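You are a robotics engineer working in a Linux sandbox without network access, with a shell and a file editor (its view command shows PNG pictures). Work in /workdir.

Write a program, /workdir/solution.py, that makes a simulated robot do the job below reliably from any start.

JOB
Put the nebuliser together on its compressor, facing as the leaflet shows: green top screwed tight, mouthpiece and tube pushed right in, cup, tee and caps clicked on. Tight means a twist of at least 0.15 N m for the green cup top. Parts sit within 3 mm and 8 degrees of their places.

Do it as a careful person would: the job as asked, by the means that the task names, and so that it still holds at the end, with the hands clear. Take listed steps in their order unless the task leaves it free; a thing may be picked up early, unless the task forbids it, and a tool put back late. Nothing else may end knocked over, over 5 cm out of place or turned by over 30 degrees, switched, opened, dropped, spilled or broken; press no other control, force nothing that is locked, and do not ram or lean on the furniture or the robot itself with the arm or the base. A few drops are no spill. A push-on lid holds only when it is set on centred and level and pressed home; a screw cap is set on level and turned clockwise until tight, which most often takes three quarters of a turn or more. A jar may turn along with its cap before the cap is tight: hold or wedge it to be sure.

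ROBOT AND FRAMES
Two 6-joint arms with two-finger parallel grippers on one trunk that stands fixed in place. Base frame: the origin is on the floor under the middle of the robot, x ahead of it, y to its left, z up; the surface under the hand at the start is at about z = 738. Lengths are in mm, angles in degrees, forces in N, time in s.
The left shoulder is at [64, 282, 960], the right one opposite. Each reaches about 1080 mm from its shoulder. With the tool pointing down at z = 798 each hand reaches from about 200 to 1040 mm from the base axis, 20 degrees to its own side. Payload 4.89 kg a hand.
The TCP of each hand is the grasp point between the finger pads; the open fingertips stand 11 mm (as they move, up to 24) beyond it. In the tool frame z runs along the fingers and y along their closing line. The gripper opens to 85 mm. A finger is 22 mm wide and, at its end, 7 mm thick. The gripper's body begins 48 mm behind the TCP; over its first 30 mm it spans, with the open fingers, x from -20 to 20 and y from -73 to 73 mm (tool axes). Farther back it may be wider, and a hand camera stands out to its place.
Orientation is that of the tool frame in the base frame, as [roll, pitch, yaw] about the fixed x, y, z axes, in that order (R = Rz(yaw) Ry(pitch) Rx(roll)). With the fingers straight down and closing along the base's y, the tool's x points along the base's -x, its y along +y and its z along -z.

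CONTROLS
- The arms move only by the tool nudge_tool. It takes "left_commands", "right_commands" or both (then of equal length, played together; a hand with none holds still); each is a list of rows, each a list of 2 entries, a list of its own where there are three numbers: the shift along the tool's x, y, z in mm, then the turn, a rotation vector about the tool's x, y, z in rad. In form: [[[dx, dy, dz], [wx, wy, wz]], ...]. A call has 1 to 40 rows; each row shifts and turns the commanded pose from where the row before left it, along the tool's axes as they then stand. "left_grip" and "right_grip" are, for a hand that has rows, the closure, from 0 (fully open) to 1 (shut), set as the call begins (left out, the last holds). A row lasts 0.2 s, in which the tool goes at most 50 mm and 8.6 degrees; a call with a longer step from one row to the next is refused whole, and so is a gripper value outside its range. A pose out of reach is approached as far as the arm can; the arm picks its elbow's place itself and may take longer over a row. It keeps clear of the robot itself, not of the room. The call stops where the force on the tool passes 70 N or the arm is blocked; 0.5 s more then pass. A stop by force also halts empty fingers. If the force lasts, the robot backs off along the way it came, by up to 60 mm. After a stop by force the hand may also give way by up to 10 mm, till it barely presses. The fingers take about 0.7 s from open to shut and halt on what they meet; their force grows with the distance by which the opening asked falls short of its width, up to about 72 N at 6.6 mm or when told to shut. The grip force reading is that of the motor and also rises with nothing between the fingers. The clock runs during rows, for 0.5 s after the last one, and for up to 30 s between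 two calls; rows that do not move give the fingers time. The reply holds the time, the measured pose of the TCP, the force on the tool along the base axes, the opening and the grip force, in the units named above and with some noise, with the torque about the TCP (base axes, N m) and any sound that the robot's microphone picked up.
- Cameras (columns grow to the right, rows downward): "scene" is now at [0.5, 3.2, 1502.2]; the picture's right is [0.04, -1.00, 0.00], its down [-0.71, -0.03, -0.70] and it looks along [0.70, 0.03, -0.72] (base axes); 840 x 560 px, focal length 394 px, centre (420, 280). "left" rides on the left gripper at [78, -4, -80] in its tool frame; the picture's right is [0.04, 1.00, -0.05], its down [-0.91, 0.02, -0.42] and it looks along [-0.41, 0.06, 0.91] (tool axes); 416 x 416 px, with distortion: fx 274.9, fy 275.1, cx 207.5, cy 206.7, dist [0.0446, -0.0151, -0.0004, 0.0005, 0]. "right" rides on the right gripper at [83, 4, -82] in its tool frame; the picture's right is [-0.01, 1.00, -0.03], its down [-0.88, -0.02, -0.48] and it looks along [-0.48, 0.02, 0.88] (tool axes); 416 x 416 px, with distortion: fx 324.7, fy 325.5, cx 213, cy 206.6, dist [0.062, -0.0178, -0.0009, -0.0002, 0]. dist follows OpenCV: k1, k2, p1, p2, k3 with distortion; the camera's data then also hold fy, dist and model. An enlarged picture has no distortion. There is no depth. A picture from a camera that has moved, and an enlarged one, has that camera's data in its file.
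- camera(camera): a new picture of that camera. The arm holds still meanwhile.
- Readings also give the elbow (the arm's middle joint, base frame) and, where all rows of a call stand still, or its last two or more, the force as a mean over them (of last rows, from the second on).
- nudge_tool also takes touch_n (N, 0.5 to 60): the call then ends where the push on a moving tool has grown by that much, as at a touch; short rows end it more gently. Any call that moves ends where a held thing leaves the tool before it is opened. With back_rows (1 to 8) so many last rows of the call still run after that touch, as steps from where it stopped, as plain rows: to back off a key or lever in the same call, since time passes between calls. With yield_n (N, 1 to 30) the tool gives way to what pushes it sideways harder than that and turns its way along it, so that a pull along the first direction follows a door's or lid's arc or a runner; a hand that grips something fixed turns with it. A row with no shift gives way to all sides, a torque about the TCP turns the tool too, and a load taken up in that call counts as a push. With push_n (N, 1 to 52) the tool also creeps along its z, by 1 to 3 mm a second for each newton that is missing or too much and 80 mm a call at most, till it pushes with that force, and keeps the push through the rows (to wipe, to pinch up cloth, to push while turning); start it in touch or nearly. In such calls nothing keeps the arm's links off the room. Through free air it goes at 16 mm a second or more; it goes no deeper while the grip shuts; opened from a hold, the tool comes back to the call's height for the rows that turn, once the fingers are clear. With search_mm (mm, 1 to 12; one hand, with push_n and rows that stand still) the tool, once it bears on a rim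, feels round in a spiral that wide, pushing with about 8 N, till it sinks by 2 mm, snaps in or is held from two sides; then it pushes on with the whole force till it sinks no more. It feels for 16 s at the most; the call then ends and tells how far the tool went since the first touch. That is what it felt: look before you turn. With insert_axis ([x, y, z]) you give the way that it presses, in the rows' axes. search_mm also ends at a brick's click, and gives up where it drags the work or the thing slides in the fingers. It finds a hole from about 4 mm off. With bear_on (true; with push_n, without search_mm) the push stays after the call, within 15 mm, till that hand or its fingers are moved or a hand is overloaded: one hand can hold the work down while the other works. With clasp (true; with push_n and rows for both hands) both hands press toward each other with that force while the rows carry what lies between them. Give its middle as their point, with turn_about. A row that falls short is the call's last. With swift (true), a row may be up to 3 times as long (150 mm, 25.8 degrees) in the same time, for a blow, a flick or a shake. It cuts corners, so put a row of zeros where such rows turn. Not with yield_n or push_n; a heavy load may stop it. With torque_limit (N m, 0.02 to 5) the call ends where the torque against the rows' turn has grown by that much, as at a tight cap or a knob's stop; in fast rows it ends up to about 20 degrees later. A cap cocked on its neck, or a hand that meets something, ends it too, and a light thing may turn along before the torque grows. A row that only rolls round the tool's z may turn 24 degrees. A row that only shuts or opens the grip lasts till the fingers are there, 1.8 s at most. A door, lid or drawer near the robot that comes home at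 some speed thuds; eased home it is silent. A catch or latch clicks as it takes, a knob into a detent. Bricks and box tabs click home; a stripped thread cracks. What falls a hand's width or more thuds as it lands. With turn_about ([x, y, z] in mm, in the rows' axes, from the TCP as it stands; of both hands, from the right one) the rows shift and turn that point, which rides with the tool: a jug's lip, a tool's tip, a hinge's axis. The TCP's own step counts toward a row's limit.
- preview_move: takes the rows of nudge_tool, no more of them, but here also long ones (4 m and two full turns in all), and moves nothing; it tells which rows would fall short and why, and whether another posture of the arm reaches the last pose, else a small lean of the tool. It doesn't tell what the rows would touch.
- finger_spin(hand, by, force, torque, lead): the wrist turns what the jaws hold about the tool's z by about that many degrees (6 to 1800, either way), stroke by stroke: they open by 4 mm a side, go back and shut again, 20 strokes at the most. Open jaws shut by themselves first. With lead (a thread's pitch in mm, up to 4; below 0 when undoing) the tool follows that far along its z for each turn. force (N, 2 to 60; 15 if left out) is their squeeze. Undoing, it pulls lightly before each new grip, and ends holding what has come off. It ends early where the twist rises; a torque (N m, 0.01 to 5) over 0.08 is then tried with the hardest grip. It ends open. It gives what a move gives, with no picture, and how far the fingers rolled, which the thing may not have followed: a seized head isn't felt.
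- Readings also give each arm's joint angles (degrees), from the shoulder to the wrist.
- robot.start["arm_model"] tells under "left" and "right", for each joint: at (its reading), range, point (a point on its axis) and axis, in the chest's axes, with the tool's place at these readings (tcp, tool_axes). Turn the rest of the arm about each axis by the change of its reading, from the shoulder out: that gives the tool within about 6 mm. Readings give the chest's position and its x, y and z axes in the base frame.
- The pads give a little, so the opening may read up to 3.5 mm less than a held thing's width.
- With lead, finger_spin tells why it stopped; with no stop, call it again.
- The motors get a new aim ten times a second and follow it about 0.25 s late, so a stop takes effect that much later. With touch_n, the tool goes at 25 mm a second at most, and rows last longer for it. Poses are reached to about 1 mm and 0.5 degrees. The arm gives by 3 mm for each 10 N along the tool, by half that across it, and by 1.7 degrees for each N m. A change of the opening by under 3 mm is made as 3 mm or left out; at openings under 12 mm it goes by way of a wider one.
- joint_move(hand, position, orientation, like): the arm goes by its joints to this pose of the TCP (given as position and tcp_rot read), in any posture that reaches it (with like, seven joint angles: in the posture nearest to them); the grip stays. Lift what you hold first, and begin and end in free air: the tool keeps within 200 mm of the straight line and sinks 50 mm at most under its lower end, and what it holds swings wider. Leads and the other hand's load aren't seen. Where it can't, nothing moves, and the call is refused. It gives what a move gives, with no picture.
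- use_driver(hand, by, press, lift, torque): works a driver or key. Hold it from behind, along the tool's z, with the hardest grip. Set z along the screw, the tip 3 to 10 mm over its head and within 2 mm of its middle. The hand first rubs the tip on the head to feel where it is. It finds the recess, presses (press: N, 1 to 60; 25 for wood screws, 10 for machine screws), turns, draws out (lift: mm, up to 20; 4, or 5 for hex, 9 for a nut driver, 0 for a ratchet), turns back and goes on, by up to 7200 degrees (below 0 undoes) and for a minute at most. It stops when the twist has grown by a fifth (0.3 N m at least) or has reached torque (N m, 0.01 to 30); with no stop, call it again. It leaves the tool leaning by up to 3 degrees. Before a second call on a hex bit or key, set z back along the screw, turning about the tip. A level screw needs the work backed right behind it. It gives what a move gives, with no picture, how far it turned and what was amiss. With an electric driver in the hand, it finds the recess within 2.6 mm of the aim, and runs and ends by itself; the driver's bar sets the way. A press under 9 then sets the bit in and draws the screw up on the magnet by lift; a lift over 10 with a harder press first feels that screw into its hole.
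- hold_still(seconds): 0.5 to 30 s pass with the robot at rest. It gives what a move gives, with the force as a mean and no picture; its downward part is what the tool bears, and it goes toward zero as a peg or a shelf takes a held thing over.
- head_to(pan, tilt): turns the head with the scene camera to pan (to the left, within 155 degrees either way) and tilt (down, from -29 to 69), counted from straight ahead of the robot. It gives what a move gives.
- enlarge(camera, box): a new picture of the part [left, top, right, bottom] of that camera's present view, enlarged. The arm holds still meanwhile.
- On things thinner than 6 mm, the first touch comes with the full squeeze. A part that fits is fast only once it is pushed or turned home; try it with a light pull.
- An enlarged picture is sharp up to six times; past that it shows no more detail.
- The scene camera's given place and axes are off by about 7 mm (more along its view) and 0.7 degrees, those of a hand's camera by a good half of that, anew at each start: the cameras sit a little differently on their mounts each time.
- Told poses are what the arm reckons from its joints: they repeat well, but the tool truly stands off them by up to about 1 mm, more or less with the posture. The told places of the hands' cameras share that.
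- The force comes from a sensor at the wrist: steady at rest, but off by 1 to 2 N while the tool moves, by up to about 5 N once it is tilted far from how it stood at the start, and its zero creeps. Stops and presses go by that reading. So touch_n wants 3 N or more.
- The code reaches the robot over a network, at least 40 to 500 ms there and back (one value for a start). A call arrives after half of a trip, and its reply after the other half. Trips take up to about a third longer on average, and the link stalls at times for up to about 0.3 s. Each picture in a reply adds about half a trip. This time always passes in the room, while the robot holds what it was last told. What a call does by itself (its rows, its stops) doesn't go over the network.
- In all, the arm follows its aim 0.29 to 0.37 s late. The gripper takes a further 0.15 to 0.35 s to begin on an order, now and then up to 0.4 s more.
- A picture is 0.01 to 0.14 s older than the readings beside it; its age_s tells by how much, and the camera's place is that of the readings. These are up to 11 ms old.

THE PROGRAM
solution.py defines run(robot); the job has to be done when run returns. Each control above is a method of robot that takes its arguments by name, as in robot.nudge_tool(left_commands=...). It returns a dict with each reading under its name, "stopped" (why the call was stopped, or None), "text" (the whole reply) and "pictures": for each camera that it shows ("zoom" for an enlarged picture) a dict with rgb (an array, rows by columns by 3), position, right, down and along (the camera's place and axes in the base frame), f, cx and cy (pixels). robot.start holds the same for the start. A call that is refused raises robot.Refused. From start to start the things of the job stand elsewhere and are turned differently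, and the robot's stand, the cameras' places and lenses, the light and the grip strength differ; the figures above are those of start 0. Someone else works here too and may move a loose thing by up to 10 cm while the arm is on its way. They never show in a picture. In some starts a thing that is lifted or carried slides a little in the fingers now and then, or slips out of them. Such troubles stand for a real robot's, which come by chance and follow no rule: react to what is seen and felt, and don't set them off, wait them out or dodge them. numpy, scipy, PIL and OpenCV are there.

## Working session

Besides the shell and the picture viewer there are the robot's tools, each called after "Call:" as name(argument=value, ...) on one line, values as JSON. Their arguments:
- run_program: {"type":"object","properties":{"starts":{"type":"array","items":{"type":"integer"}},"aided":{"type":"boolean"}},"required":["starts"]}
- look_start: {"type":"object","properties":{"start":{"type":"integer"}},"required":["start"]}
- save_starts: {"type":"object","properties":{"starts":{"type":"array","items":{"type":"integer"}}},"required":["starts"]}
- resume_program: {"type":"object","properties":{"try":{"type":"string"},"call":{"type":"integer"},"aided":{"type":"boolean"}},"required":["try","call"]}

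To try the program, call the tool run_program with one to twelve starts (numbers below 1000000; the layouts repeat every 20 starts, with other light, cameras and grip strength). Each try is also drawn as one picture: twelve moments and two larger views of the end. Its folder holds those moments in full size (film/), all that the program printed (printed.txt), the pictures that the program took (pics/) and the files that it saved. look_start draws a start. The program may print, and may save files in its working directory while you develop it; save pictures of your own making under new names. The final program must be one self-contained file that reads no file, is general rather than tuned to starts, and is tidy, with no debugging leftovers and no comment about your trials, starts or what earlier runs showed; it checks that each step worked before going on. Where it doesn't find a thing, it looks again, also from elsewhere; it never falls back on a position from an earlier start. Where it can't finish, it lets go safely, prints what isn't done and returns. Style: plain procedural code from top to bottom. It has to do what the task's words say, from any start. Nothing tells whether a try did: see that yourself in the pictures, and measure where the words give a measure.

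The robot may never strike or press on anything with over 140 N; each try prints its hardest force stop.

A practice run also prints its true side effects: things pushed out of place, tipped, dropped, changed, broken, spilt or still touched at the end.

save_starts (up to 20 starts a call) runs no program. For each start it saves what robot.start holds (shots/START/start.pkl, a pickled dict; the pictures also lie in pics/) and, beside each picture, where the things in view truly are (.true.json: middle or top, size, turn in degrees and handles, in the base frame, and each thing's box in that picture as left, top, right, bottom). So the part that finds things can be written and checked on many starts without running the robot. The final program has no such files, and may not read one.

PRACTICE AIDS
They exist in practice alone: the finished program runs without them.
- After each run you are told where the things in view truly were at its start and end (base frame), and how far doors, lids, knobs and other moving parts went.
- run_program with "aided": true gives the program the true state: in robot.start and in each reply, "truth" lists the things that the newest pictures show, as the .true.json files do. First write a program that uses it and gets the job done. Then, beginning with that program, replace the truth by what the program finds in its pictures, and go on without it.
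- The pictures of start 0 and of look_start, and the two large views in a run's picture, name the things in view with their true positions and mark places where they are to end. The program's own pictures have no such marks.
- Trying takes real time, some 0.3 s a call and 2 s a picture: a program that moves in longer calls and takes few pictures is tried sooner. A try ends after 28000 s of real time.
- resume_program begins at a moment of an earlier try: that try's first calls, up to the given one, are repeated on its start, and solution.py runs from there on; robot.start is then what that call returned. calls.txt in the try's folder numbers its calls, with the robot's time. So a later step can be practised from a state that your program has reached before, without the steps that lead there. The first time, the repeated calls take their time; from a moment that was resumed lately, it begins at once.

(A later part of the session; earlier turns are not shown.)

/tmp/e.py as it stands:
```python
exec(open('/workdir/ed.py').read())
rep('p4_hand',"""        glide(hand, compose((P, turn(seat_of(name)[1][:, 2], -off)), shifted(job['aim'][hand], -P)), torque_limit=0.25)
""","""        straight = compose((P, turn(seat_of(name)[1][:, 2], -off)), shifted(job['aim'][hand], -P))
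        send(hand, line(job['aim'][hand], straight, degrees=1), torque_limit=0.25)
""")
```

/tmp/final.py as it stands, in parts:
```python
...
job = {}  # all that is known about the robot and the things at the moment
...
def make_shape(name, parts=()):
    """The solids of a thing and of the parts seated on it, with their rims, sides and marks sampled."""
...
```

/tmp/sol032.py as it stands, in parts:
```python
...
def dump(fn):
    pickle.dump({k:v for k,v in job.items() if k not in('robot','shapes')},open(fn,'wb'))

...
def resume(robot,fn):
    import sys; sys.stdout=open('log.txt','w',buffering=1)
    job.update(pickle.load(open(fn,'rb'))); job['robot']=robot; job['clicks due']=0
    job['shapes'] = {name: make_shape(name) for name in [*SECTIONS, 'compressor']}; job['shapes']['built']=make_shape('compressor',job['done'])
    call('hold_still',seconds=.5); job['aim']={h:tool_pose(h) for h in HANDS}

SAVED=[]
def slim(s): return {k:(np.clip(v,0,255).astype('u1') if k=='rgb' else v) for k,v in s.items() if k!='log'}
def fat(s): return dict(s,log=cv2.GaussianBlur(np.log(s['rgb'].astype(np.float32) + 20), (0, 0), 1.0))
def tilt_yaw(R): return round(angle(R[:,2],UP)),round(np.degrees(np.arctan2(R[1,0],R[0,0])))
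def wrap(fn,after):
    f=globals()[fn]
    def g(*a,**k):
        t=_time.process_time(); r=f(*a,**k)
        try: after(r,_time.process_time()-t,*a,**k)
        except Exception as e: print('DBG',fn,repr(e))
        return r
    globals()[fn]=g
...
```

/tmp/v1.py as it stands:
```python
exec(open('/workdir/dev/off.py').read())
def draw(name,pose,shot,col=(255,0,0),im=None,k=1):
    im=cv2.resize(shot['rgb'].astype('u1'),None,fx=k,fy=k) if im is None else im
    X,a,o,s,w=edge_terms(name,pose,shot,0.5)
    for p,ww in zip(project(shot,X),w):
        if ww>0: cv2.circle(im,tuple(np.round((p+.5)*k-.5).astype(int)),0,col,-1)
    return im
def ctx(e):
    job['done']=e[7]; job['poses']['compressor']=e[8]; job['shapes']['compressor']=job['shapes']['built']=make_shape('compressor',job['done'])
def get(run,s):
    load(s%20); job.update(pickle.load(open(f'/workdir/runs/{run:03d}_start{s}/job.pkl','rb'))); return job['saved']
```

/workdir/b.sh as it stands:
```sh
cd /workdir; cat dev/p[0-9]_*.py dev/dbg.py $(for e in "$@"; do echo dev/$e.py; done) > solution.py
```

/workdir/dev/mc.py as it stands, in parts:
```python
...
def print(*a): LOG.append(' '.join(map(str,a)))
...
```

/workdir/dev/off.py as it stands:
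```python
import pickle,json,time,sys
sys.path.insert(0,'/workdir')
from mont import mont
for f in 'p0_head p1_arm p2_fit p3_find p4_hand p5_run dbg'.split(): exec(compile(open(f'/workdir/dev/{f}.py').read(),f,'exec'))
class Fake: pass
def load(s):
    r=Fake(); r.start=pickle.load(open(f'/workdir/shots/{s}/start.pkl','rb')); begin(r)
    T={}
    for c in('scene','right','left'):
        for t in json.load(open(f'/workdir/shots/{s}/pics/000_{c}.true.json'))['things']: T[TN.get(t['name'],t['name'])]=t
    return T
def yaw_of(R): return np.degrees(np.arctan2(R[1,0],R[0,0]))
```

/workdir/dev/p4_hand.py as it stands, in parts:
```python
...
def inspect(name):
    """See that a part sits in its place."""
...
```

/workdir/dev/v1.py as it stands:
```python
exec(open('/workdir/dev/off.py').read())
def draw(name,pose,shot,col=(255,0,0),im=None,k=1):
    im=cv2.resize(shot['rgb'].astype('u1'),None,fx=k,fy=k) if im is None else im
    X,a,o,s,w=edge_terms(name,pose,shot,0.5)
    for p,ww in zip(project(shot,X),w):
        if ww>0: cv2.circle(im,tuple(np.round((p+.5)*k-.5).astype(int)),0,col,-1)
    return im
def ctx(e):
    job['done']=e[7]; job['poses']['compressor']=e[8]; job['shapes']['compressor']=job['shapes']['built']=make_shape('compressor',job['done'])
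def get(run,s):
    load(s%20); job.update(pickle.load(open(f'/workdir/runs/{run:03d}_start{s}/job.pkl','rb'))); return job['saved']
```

Call:
run_program(starts=[409,412,413,414,415,417,418,419,432,425,444,466])

```text
start 409: the program ran to its end; ended at 1544 s after 1221 calls; force stops 0; side effects: none; picture: runs/043_start409/film.png
truly, at the start (base frame, mm): nebuliser compressor middle [690.0, 18.0, 785.0], turned -23.0 degrees; felt filter middle [903.0, -115.0, 751.0], turned 179.0 degrees; blue jet baffle middle [800.0, 219.0, 763.0], turned 82.0 degrees; mouthpiece middle [629.0, -194.0, 754.0], turned 54.0 degrees; ribbed tube middle [774.0, -306.0, 758.0], turned -8.0 degrees; filter cover middle [553.0, 113.0, 753.0], turned -172.0 degrees; nebuliser cup middle [585.0, 278.0, 760.0], turned -175.0 degrees; green cup top middle [813.0, -151.0, 760.0], turned 110.0 degrees; white tee piece middle [687.0, 158.0, 755.0], turned 171.0 degrees; orange valve cap middle [656.0, 271.0, 748.0], turned -73.0 degrees; drying rack middle [700.0, -256.0, 750.0], turned -46.0 degrees; nebuliser leaflet middle [1057.0, -44.0, 878.0], turned -92.0 degrees
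truly, at the end (base frame, mm): nebuliser compressor middle [744.0, -1.0, 785.0], turned -25.0 degrees; blue jet baffle middle [722.0, 5.0, 854.0], turned 57.0 degrees; mouthpiece middle [681.0, 24.0, 905.0], turned -25.0 degrees; ribbed tube middle [785.0, -24.0, 904.0], turned -24.0 degrees; filter cover middle [811.0, 4.0, 820.0], turned 154.0 degrees; nebuliser cup middle [722.0, 5.0, 840.0], turned 142.0 degrees; green cup top middle [722.0, 5.0, 873.0], turned -26.0 degrees; white tee piece middle [722.0, 5.0, 903.0], turned 155.0 degrees; orange valve cap middle [722.0, 5.0, 929.0], turned -100.0 degrees
filter: the compressor is not measured well
top: the top slid in the fingers
The nebuliser is put together.

start 412: the program ran to its end; ended at 1747 s after 1240 calls; force stops 0; side effects: none; picture: runs/043_start412/film.png
truly, at the start (base frame, mm): nebuliser compressor middle [693.0, -54.0, 790.0], turned -90.0 degrees; felt filter middle [894.0, -49.0, 752.0], turned -169.0 degrees; blue jet baffle middle [595.0, 83.0, 765.0], turned -54.0 degrees; mouthpiece middle [666.0, -333.0, 760.0], turned -81.0 degrees; ribbed tube middle [775.0, -243.0, 759.0], turned 36.0 degrees; filter cover middle [843.0, -171.0, 755.0], turned -80.0 degrees; nebuliser cup middle [711.0, 217.0, 762.0], turned -178.0 degrees; green cup top middle [513.0, -19.0, 762.0], turned -24.0 degrees; white tee piece middle [847.0, 180.0, 757.0], turned -5.0 degrees; orange valve cap middle [665.0, 114.0, 748.0], turned 157.0 degrees; drying rack middle [683.0, -281.0, 750.0], turned -57.0 degrees
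truly, at the end (base frame, mm): nebuliser compressor middle [688.0, -54.0, 790.0], turned -93.0 degrees; blue jet baffle middle [685.0, -28.0, 866.0], turned -56.0 degrees; mouthpiece middle [687.0, 21.0, 922.0], turned -93.0 degrees; ribbed tube middle [680.0, -105.0, 924.0], turned -93.0 degrees; filter cover middle [721.0, -120.0, 829.0], turned -92.0 degrees; nebuliser cup middle [684.0, -28.0, 851.0], turned 137.0 degrees; green cup top middle [684.0, -28.0, 886.0], turned 49.0 degrees; white tee piece middle [684.0, -28.0, 920.0], turned -93.0 degrees; orange valve cap middle [684.0, -28.0, 948.0], turned 156.0 degrees
mouthpiece: the mouthpiece is not right home
The nebuliser is put together.

start 413: the program ran to its end; ended at 1389 s after 1175 calls; force stops 0; side effects: none; picture: runs/043_start413/film.png
truly, at the start (base frame, mm): nebuliser compressor middle [707.0, 60.0, 792.0], turned -106.0 degrees; felt filter middle [493.0, -85.0, 758.0], turned -178.0 degrees; blue jet baffle middle [547.0, 228.0, 770.0], turned -106.0 degrees; mouthpiece middle [749.0, -120.0, 766.0], turned -76.0 degrees; ribbed tube middle [865.0, -142.0, 764.0], turned 164.0 degrees; filter cover middle [592.0, 458.0, 760.0], turned 170.0 degrees; nebuliser cup middle [517.0, 57.0, 767.0], turned -49.0 degrees; green cup top middle [578.0, -90.0, 767.0], turned -14.0 degrees; white tee piece middle [716.0, 313.0, 762.0], turned 92.0 degrees; orange valve cap middle [864.0, 375.0, 754.0], turned 116.0 degrees; drying rack middle [784.0, -140.0, 756.0], turned -76.0 degrees
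truly, at the end (base frame, mm): nebuliser compressor middle [705.0, 60.0, 792.0], turned -108.0 degrees; blue jet baffle middle [708.0, 84.0, 864.0], turned -123.0 degrees; mouthpiece middle [722.0, 128.0, 916.0], turned -108.0 degrees; ribbed tube middle [685.0, 17.0, 916.0], turned -108.0 degrees; filter cover middle [719.0, -7.0, 829.0], turned 73.0 degrees; nebuliser cup middle [708.0, 84.0, 850.0], turned 13.0 degrees; green cup top middle [708.0, 84.0, 883.0], turned 158.0 degrees; white tee piece middle [708.0, 84.0, 914.0], turned 72.0 degrees; orange valve cap middle [708.0, 84.0, 940.0], turned 82.0 degrees
cup: the cup is not where it was
The nebuliser is put together.

start 414: the program ran to its end; ended at 1285 s after 1094 calls; force stops 0; side effects: none; picture: runs/043_start414/film.png
truly, at the start (base frame, mm): nebuliser compressor middle [615.0, 40.0, 788.0], turned -80.0 degrees; felt filter middle [768.0, -40.0, 751.0], turned -88.0 degrees; blue jet baffle middle [420.0, 209.0, 764.0], turned 165.0 degrees; mouthpiece middle [690.0, -113.0, 759.0], turned 5.0 degrees; ribbed tube middle [827.0, -249.0, 754.0], turned 50.0 degrees; filter cover middle [550.0, -143.0, 753.0], turned 2.0 degrees; nebuliser cup middle [721.0, 168.0, 761.0], turned -93.0 degrees; green cup top middle [535.0, 418.0, 761.0], turned 57.0 degrees; white tee piece middle [701.0, 279.0, 756.0], turned -129.0 degrees; orange valve cap middle [622.0, 215.0, 747.0], turned -89.0 degrees; drying rack middle [710.0, -162.0, 749.0], turned -57.0 degrees
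truly, at the end (base frame, mm): nebuliser compressor middle [612.0, 39.0, 788.0], turned -83.0 degrees; felt filter middle [656.0, -19.0, 824.0], turned -82.0 degrees; blue jet baffle middle [605.0, 64.0, 863.0], turned 159.0 degrees; mouthpiece middle [599.0, 112.0, 918.0], turned -83.0 degrees; ribbed tube middle [614.0, -10.0, 918.0], turned -83.0 degrees; filter cover middle [656.0, -18.0, 826.0], turned -83.0 degrees; nebuliser cup middle [605.0, 64.0, 848.0], turned -53.0 degrees; green cup top middle [605.0, 64.0, 883.0], turned 85.0 degrees; white tee piece middle [605.0, 64.0, 916.0], turned -83.0 degrees; orange valve cap middle [605.0, 64.0, 944.0], turned -112.0 degrees
The nebuliser is put together.

start 415: the program ran to its end; ended at 1973 s after 1450 calls; force stops 0; side effects: none; picture: runs/043_start415/film.png
truly, at the start (base frame, mm): nebuliser compressor middle [618.0, -19.0, 791.0], turned -173.0 degrees; felt filter middle [765.0, 177.0, 758.0], turned -111.0 degrees; blue jet baffle middle [468.0, 196.0, 769.0], turned -157.0 degrees; mouthpiece middle [668.0, -278.0, 764.0], turned -21.0 degrees; ribbed tube middle [831.0, -278.0, 760.0], turned -179.0 degrees; filter cover middle [722.0, -114.0, 759.0], turned 19.0 degrees; nebuliser cup middle [504.0, 294.0, 766.0], turned 41.0 degrees; green cup top middle [382.0, 226.0, 766.0], turned -40.0 degrees; white tee piece middle [576.0, 165.0, 761.0], turned -104.0 degrees; orange valve cap middle [460.0, -132.0, 754.0], turned 95.0 degrees; drying rack middle [700.0, -231.0, 756.0], turned -82.0 degrees; nebuliser leaflet middle [916.0, 142.0, 878.0], turned -93.0 degrees
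truly, at the end (base frame, mm): nebuliser compressor middle [534.0, 47.0, 791.0], turned -134.0 degrees; felt filter middle [518.0, -17.0, 824.0], turned -94.0 degrees; mouthpiece middle [577.0, 101.0, 910.0], turned -130.0 degrees; ribbed tube middle [831.0, -278.0, 760.0], turned -179.0 degrees; filter cover middle [518.0, -18.0, 826.0], turned 44.0 degrees; nebuliser cup middle [548.0, 66.0, 846.0], turned -172.0 degrees; green cup top middle [548.0, 66.0, 878.0], turned -139.0 degrees; white tee piece middle [548.0, 66.0, 909.0], turned -130.0 degrees; orange valve cap middle [548.0, 66.0, 936.0], turned 73.0 degrees
mouthpiece: the mouthpiece is not right home
mouthpiece: the compressor is not where it was
mouthpiece: the compressor is not where it was
mouthpiece: the compressor is not where it was
mouthpiece: the compressor is not where it was
mouthpiece: the compressor is not where it was
mouthpiece: the compressor is not where it was
mouthpiece: the left hand fell short
mouthpiece: the compressor is not where it was
mouthpiece: the compressor is not where it was
Not done: mouthpiece, tube, last check of the top

start 417: the program ran to its end; ended at 1370 s after 1111 calls; force stops 0; side effects: none; picture: runs/043_start417/film.png
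truly, at the start (base frame, mm): nebuliser compressor middle [685.0, 6.0, 794.0], turned 124.0 degrees; felt filter middle [857.0, 83.0, 759.0], turned 54.0 degrees; blue jet baffle middle [845.0, 133.0, 771.0], turned 112.0 degrees; mouthpiece middle [833.0, -56.0, 761.0], turned 83.0 degrees; ribbed tube middle [912.0, -176.0, 762.0], turned 51.0 degrees; filter cover middle [492.0, -2.0, 761.0], turned -145.0 degrees; nebuliser cup middle [710.0, 444.0, 768.0], turned 177.0 degrees; green cup top middle [566.0, 153.0, 768.0], turned 45.0 degrees; white tee piece middle [655.0, 226.0, 763.0], turned 65.0 degrees; orange valve cap middle [754.0, 258.0, 755.0], turned -163.0 degrees; drying rack middle [774.0, -216.0, 757.0], turned -81.0 degrees
truly, at the end (base frame, mm): nebuliser compressor middle [686.0, 7.0, 794.0], turned 124.0 degrees; felt filter middle [624.0, 38.0, 830.0], turned 42.0 degrees; mouthpiece middle [730.0, -50.0, 921.0], turned 124.0 degrees; ribbed tube middle [663.0, 49.0, 921.0], turned 124.0 degrees; filter cover middle [624.0, 38.0, 832.0], turned -56.0 degrees; nebuliser cup middle [704.0, -11.0, 853.0], turned 95.0 degrees; green cup top middle [704.0, -11.0, 887.0], turned 127.0 degrees; white tee piece middle [704.0, -11.0, 919.0], turned 124.0 degrees; orange valve cap middle [704.0, -11.0, 946.0], turned 172.0 degrees
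The nebuliser is put together.

start 418: the program ran to its end; ended at 1793 s after 1264 calls; force stops 0; side effects: none; picture: runs/043_start418/film.png
truly, at the start (base frame, mm): nebuliser compressor middle [777.0, -66.0, 784.0], turned 177.0 degrees; felt filter middle [581.0, 193.0, 748.0], turned 127.0 degrees; blue jet baffle middle [690.0, 137.0, 760.0], turned 173.0 degrees; mouthpiece middle [753.0, -279.0, 755.0], turned -33.0 degrees; ribbed tube middle [885.0, -356.0, 751.0], turned 52.0 degrees; filter cover middle [685.0, -360.0, 750.0], turned 115.0 degrees; nebuliser cup middle [799.0, 453.0, 757.0], turned -115.0 degrees; green cup top middle [570.0, -286.0, 757.0], turned -32.0 degrees; white tee piece middle [740.0, 93.0, 752.0], turned -105.0 degrees; orange valve cap middle [890.0, 125.0, 744.0], turned -53.0 degrees; drying rack middle [806.0, -253.0, 746.0], turned -95.0 degrees
truly, at the end (base frame, mm): nebuliser compressor middle [777.0, -66.0, 784.0], turned 177.0 degrees; felt filter middle [712.0, -98.0, 821.0], turned 69.0 degrees; blue jet baffle middle [802.0, -63.0, 860.0], turned 155.0 degrees; mouthpiece middle [852.0, -66.0, 916.0], turned 176.0 degrees; ribbed tube middle [728.0, -59.0, 915.0], turned 177.0 degrees; filter cover middle [712.0, -98.0, 823.0], turned 176.0 degrees; nebuliser cup middle [803.0, -63.0, 845.0], turned 135.0 degrees; green cup top middle [803.0, -63.0, 880.0], turned -153.0 degrees; white tee piece middle [803.0, -63.0, 913.0], turned 176.0 degrees; orange valve cap middle [803.0, -63.0, 941.0], turned -47.0 degrees
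filter: the fingers got no hold of the filter
tee: the tee slid in the fingers
cap: the cap slipped out of the fingers
The nebuliser is put together.

start 419: the program ran to its end; ended at 1662 s after 1204 calls; force stops 0; side effects: none; picture: runs/043_start419/film.png
truly, at the start (base frame, mm): nebuliser compressor middle [640.0, 49.0, 780.0], turned -98.0 degrees; felt filter middle [826.0, 23.0, 744.0], turned -115.0 degrees; blue jet baffle middle [498.0, 135.0, 757.0], turned -167.0 degrees; mouthpiece middle [642.0, -259.0, 747.0], turned -105.0 degrees; ribbed tube middle [793.0, -68.0, 747.0], turned 26.0 degrees; filter cover middle [900.0, -216.0, 746.0], turned 170.0 degrees; nebuliser cup middle [774.0, 278.0, 754.0], turned -124.0 degrees; green cup top middle [606.0, 345.0, 753.0], turned -139.0 degrees; white tee piece middle [817.0, 206.0, 749.0], turned 8.0 degrees; orange valve cap middle [675.0, 391.0, 740.0], turned 152.0 degrees; drying rack middle [730.0, -247.0, 742.0], turned -106.0 degrees
truly, at the end (base frame, mm): nebuliser compressor middle [637.0, 50.0, 780.0], turned -100.0 degrees; mouthpiece middle [645.0, 121.0, 906.0], turned -101.0 degrees; ribbed tube middle [623.0, 4.0, 906.0], turned -101.0 degrees; filter cover middle [660.0, -16.0, 817.0], turned -101.0 degrees; nebuliser cup middle [637.0, 75.0, 838.0], turned -50.0 degrees; green cup top middle [637.0, 75.0, 872.0], turned -26.0 degrees; white tee piece middle [637.0, 75.0, 904.0], turned -100.0 degrees; orange valve cap middle [637.0, 75.0, 931.0], turned 114.0 degrees
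cover: the cover is not where it was
The nebuliser is put together.

start 432: the program ran to its end; ended at 1574 s after 1271 calls; force stops 0; side effects: none; picture: runs/043_start432/film.png
truly, at the start (base frame, mm): nebuliser compressor middle [693.0, -54.0, 790.0], turned -90.0 degrees; felt filter middle [894.0, -49.0, 752.0], turned -169.0 degrees; blue jet baffle middle [595.0, 83.0, 765.0], turned -54.0 degrees; mouthpiece middle [666.0, -333.0, 760.0], turned -81.0 degrees; ribbed tube middle [776.0, -242.0, 759.0], turned 36.0 degrees; filter cover middle [843.0, -171.0, 755.0], turned -80.0 degrees; nebuliser cup middle [711.0, 217.0, 762.0], turned -178.0 degrees; green cup top middle [513.0, -19.0, 762.0], turned -24.0 degrees; white tee piece middle [847.0, 180.0, 757.0], turned -5.0 degrees; orange valve cap middle [665.0, 114.0, 748.0], turned 157.0 degrees; drying rack middle [683.0, -281.0, 750.0], turned -57.0 degrees
truly, at the end (base frame, mm): nebuliser compressor middle [638.0, -43.0, 790.0], turned -87.0 degrees; blue jet baffle middle [633.0, -17.0, 866.0], turned -20.0 degrees; mouthpiece middle [630.0, 32.0, 923.0], turned -87.0 degrees; ribbed tube middle [637.0, -93.0, 922.0], turned -87.0 degrees; filter cover middle [678.0, -105.0, 829.0], turned -85.0 degrees; nebuliser cup middle [632.0, -17.0, 851.0], turned 146.0 degrees; green cup top middle [632.0, -17.0, 886.0], turned 53.0 degrees; white tee piece middle [632.0, -17.0, 920.0], turned 93.0 degrees; orange valve cap middle [632.0, -17.0, 948.0], turned 177.0 degrees
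filter: the compressor is not measured well
mouthpiece: the mouthpiece is not right home
The nebuliser is put together.

start 425: the program ran to its end; ended at 1409 s after 1197 calls; force stops 0; side effects: none; picture: runs/043_start425/film.png
truly, at the start (base frame, mm): nebuliser compressor middle [699.0, 41.0, 791.0], turned -63.0 degrees; felt filter middle [753.0, 374.0, 757.0], turned 3.0 degrees; blue jet baffle middle [736.0, 329.0, 769.0], turned -168.0 degrees; mouthpiece middle [741.0, -277.0, 764.0], turned -178.0 degrees; ribbed tube middle [883.0, -206.0, 760.0], turned 47.0 degrees; filter cover middle [542.0, 103.0, 759.0], turned -111.0 degrees; nebuliser cup middle [652.0, 325.0, 766.0], turned 138.0 degrees; green cup top middle [664.0, 192.0, 765.0], turned 177.0 degrees; white tee piece middle [544.0, -15.0, 761.0], turned -9.0 degrees; orange valve cap middle [527.0, -180.0, 753.0], turned 64.0 degrees; drying rack middle [742.0, -264.0, 755.0], turned -95.0 degrees
truly, at the end (base frame, mm): nebuliser compressor middle [698.0, 41.0, 791.0], turned -68.0 degrees; felt filter middle [751.0, -1.0, 825.0], turned -50.0 degrees; blue jet baffle middle [684.0, 61.0, 862.0], turned 171.0 degrees; mouthpiece middle [668.0, 104.0, 914.0], turned -68.0 degrees; ribbed tube middle [711.0, -4.0, 914.0], turned -68.0 degrees; filter cover middle [751.0, -2.0, 827.0], turned -69.0 degrees; nebuliser cup middle [685.0, 61.0, 848.0], turned -21.0 degrees; green cup top middle [685.0, 61.0, 881.0], turned -1.0 degrees; white tee piece middle [685.0, 61.0, 912.0], turned -68.0 degrees; orange valve cap middle [685.0, 61.0, 938.0], turned 73.0 degrees
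tee: the tee slid in the fingers
The nebuliser is put together.

start 444: the program ran to its end; ended at 1564 s after 1209 calls; force stops 0; side effects: none; picture: runs/043_start444/film.png
truly, at the start (base frame, mm): nebuliser compressor middle [722.0, 4.0, 776.0], turned -169.0 degrees; felt filter middle [918.0, -216.0, 742.0], turned -155.0 degrees; blue jet baffle middle [843.0, 114.0, 754.0], turned 61.0 degrees; mouthpiece middle [747.0, -232.0, 750.0], turned -50.0 degrees; ribbed tube middle [884.0, -300.0, 745.0], turned -162.0 degrees; filter cover middle [711.0, 155.0, 744.0], turned 26.0 degrees; nebuliser cup middle [749.0, 398.0, 751.0], turned 53.0 degrees; green cup top middle [605.0, 250.0, 751.0], turned -168.0 degrees; white tee piece middle [884.0, 186.0, 746.0], turned -142.0 degrees; orange valve cap middle [746.0, 255.0, 738.0], turned 125.0 degrees; drying rack middle [787.0, -236.0, 740.0], turned -50.0 degrees
truly, at the end (base frame, mm): nebuliser compressor middle [716.0, 6.0, 776.0], turned -175.0 degrees; blue jet baffle middle [739.0, 13.0, 848.0], turned 38.0 degrees; mouthpiece middle [785.0, 17.0, 899.0], turned -175.0 degrees; ribbed tube middle [669.0, 6.0, 900.0], turned -174.0 degrees; filter cover middle [660.0, -33.0, 813.0], turned 7.0 degrees; nebuliser cup middle [739.0, 13.0, 833.0], turned 176.0 degrees; green cup top middle [739.0, 13.0, 866.0], turned -46.0 degrees; white tee piece middle [739.0, 13.0, 897.0], turned -175.0 degrees; orange valve cap middle [739.0, 13.0, 924.0], turned 101.0 degrees
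filter: the filter slipped out of the fingers
cover: the cover slid in the fingers
The nebuliser is put together.

start 466: the program ran to its end; ended at 1853 s after 1446 calls; force stops 0; side effects: none; picture: runs/043_start466/film.png
truly, at the start (base frame, mm): nebuliser compressor middle [771.0, -146.0, 791.0], turned 84.0 degrees; felt filter middle [957.0, 197.0, 758.0], turned 169.0 degrees; blue jet baffle middle [661.0, -3.0, 769.0], turned 2.0 degrees; mouthpiece middle [746.0, -324.0, 765.0], turned -119.0 degrees; ribbed tube middle [808.0, -444.0, 763.0], turned -4.0 degrees; filter cover middle [568.0, -439.0, 760.0], turned -55.0 degrees; nebuliser cup middle [751.0, 38.0, 767.0], turned 180.0 degrees; green cup top middle [675.0, 248.0, 766.0], turned -43.0 degrees; white tee piece middle [864.0, 7.0, 762.0], turned 4.0 degrees; orange valve cap middle [637.0, -299.0, 754.0], turned 157.0 degrees; drying rack middle [757.0, -362.0, 756.0], turned -119.0 degrees
truly, at the end (base frame, mm): nebuliser compressor middle [773.0, -147.0, 791.0], turned 79.0 degrees; felt filter middle [751.0, -84.0, 825.0], turned 144.0 degrees; blue jet baffle middle [772.0, -170.0, 861.0], turned -9.0 degrees; mouthpiece middle [764.0, -215.0, 912.0], turned 79.0 degrees; ribbed tube middle [786.0, -102.0, 911.0], turned 79.0 degrees; filter cover middle [751.0, -83.0, 827.0], turned -100.0 degrees; nebuliser cup middle [772.0, -171.0, 847.0], turned -140.0 degrees; green cup top middle [772.0, -171.0, 879.0], turned -150.0 degrees; white tee piece middle [772.0, -171.0, 910.0], turned 80.0 degrees; orange valve cap middle [772.0, -171.0, 936.0], turned 165.0 degrees
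cup: the cup slipped out of the fingers
cup: the cup slipped out of the fingers
tee: the tee slipped out of the fingers
The nebuliser is put together.
```

```bash
cd /workdir; grep -n -E "camera" runs/043_start415/calls.txt | awk '{printf "%s(%s) ",$1,$2}'; echo; grep enlarge runs/043_start415/calls.txt | awk '$1>450 && $1<1120 {printf "%s(%d) ",$1,$2}'
```

```text
8:8(7.5) 65:65(79.3) 915:915(1241.0) 1025:1025(1384.0) 1082:1082(1467.6) 1139:1139(1551.0) 1198:1198(1634.3) 1255:1255(1715.3) 1312:1312(1797.3) 1337:1337(1824.7) 1394:1394(1907.8) 
453(587) 463(601) 468(608) 470(609) 510(656) 515(662) 523(674) 533(687) 538(695) 540(696) 612(836) 617(842) 627(856) 634(866) 639(874) 661(901) 666(907) 674(917) 680(927) 685(933) 687(935) 739(1001) 744(1007) 752(1021) 762(1035) 767(1042) 769(1044) 794(1075) 799(1081) 807(1097) 816(1109) 821(1119) 826(1124) 830(1129) 906(1226) 911(1231) 916(1241) 917(1241) 918(1242) 919(1242) 920(1243) 921(1243) 926(1249) 934(1264) 944(1278) 1016(1369) 1021(1375) 1026(1384) 1027(1384) 1028(1385) 1029(1385) 1030(1386) 1031(1386) 1036(1395) 1038(1399) 1043(1405) 1048(1409) 1053(1416) 1061(1425) 1063(1429) 1068(1434) 1073(1440) 1078(1445) 1083(1468) 1084(1468) 1085(1469) 1086(1469) 1087(1469) 1088(1470) 1093(1478) 1095(1481) 1100(1487) 1105(1491) 1110(1498) 1118(1509) 
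```

View /workdir/runs/043_start415/film.png

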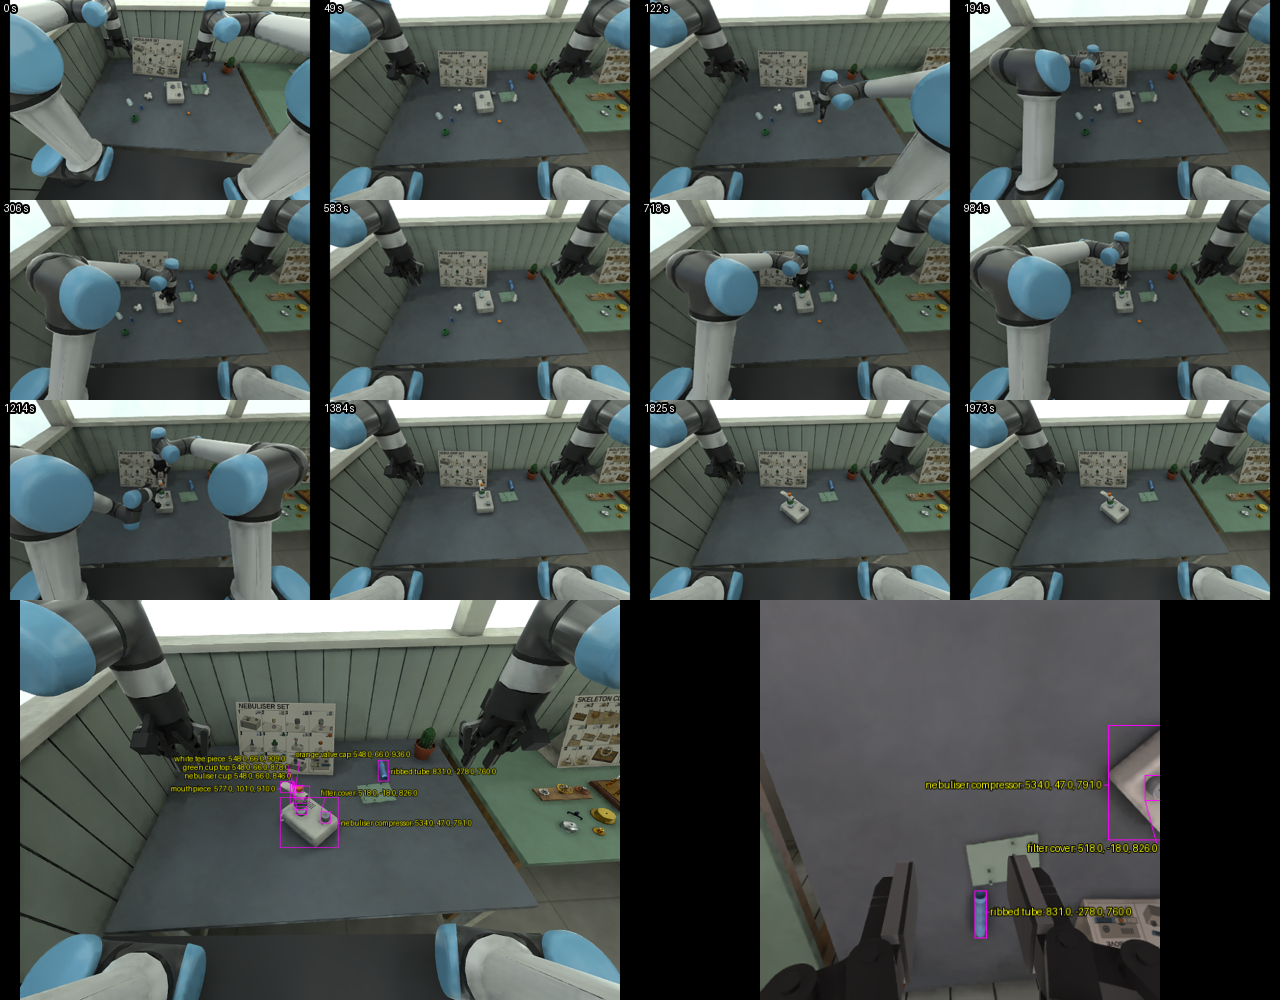

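```bash
cd /workdir && sh b.sh && python3 - <<'E'
import cv2,glob,numpy as np
d='/workdir/runs/043_start415/pics/'
ims=[]
for n in (906,911,1016,1021,1036,1038,1043,1048):
    im=cv2.resize(cv2.imread(d+f'{n}_zoom.png'),(340,340),interpolation=cv2.INTER_AREA); cv2.putText(im,str(n),(5,20),0,0.7,(0,255,255),2); ims.append(im)
sc=[]
for n in (915,1025,1082,1139,1198,1255,1312,1337):
    im=cv2.imread(d+f'{n}_scene.png')[200:370,330:500].copy(); cv2.putText(im,str(n),(5,160),0,0.6,(0,255,255),2); sc.append(im)
cv2.imwrite('/tmp/m.png',np.vstack([np.hstack(ims[:4]),np.hstack(ims[4:]),np.hstack(sc)]))
E
```

```text
[ WARN:0@0.011] global loadsave.cpp:275 findDecoder imread_('/workdir/runs/043_start415/pics/906_zoom.png'): can't open/read file: check file path/integrity
Traceback (most recent call last):
  File "<stdin>", line 5, in <module>
cv2.error: OpenCV(4.12.0) /io/opencv/modules/imgproc/src/resize.cpp:4208: error: (-215:Assertion failed) !ssize.empty() in function 'resize'
```

View /tmp/m.png

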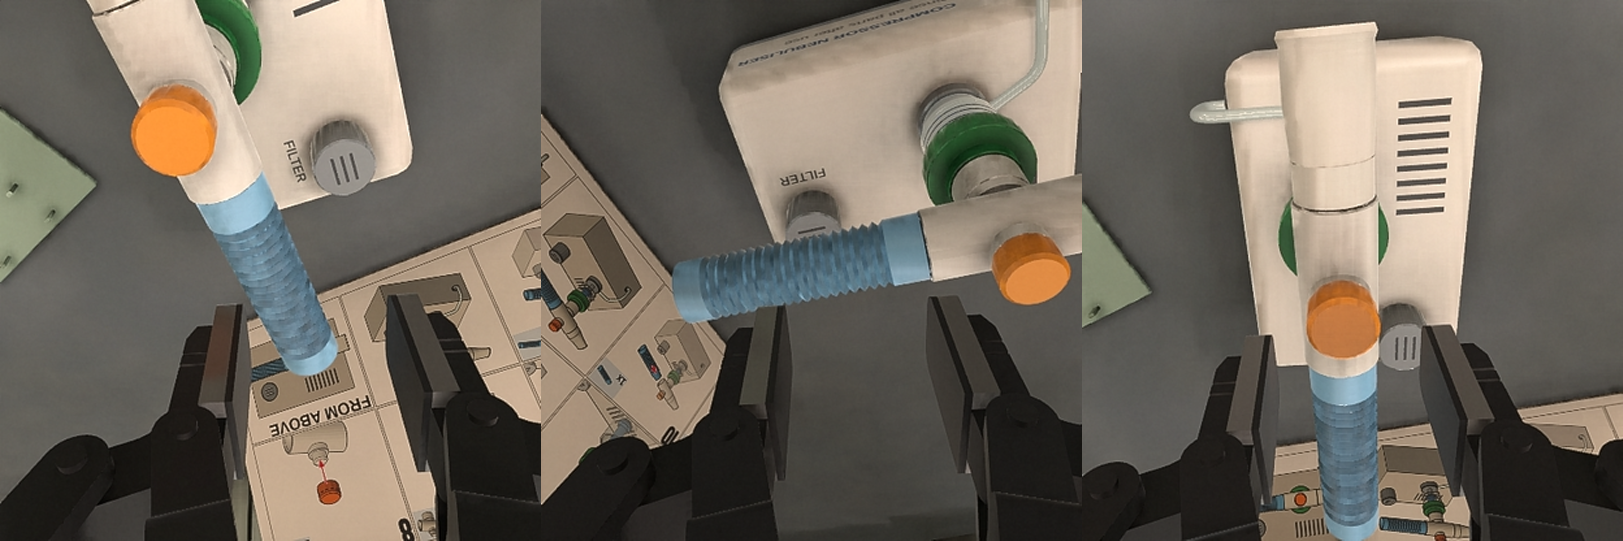

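Call:
run_program(starts=[415])

```text
start 415: the program ran to its end; ended at 1406 s after 1031 calls; force stops 0; side effects: none; picture: runs/044_start415/film.png
truly, at the start (base frame, mm): nebuliser compressor middle [618.0, -19.0, 791.0], turned -173.0 degrees; felt filter middle [765.0, 177.0, 758.0], turned -111.0 degrees; blue jet baffle middle [468.0, 196.0, 769.0], turned -157.0 degrees; mouthpiece middle [668.0, -278.0, 764.0], turned -21.0 degrees; ribbed tube middle [831.0, -278.0, 760.0], turned -179.0 degrees; filter cover middle [722.0, -114.0, 759.0], turned 19.0 degrees; nebuliser cup middle [504.0, 294.0, 766.0], turned 41.0 degrees; green cup top middle [382.0, 226.0, 766.0], turned -40.0 degrees; white tee piece middle [576.0, 165.0, 761.0], turned -104.0 degrees; orange valve cap middle [460.0, -132.0, 754.0], turned 95.0 degrees; drying rack middle [700.0, -231.0, 756.0], turned -82.0 degrees; nebuliser leaflet middle [916.0, 142.0, 878.0], turned -93.0 degrees
truly, at the end (base frame, mm): nebuliser compressor middle [619.0, -15.0, 791.0], turned -177.0 degrees; felt filter middle [563.0, -52.0, 824.0], turned -140.0 degrees; mouthpiece middle [686.0, -7.0, 911.0], turned -177.0 degrees; ribbed tube middle [573.0, -13.0, 911.0], turned -178.0 degrees; filter cover middle [563.0, -51.0, 826.0], turned 3.0 degrees; nebuliser cup middle [642.0, -10.0, 846.0], turned 139.0 degrees; green cup top middle [642.0, -10.0, 878.0], turned 174.0 degrees; white tee piece middle [642.0, -10.0, 909.0], turned -177.0 degrees; orange valve cap middle [642.0, -10.0, 935.0], turned 102.0 degrees
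The nebuliser is put together.
```

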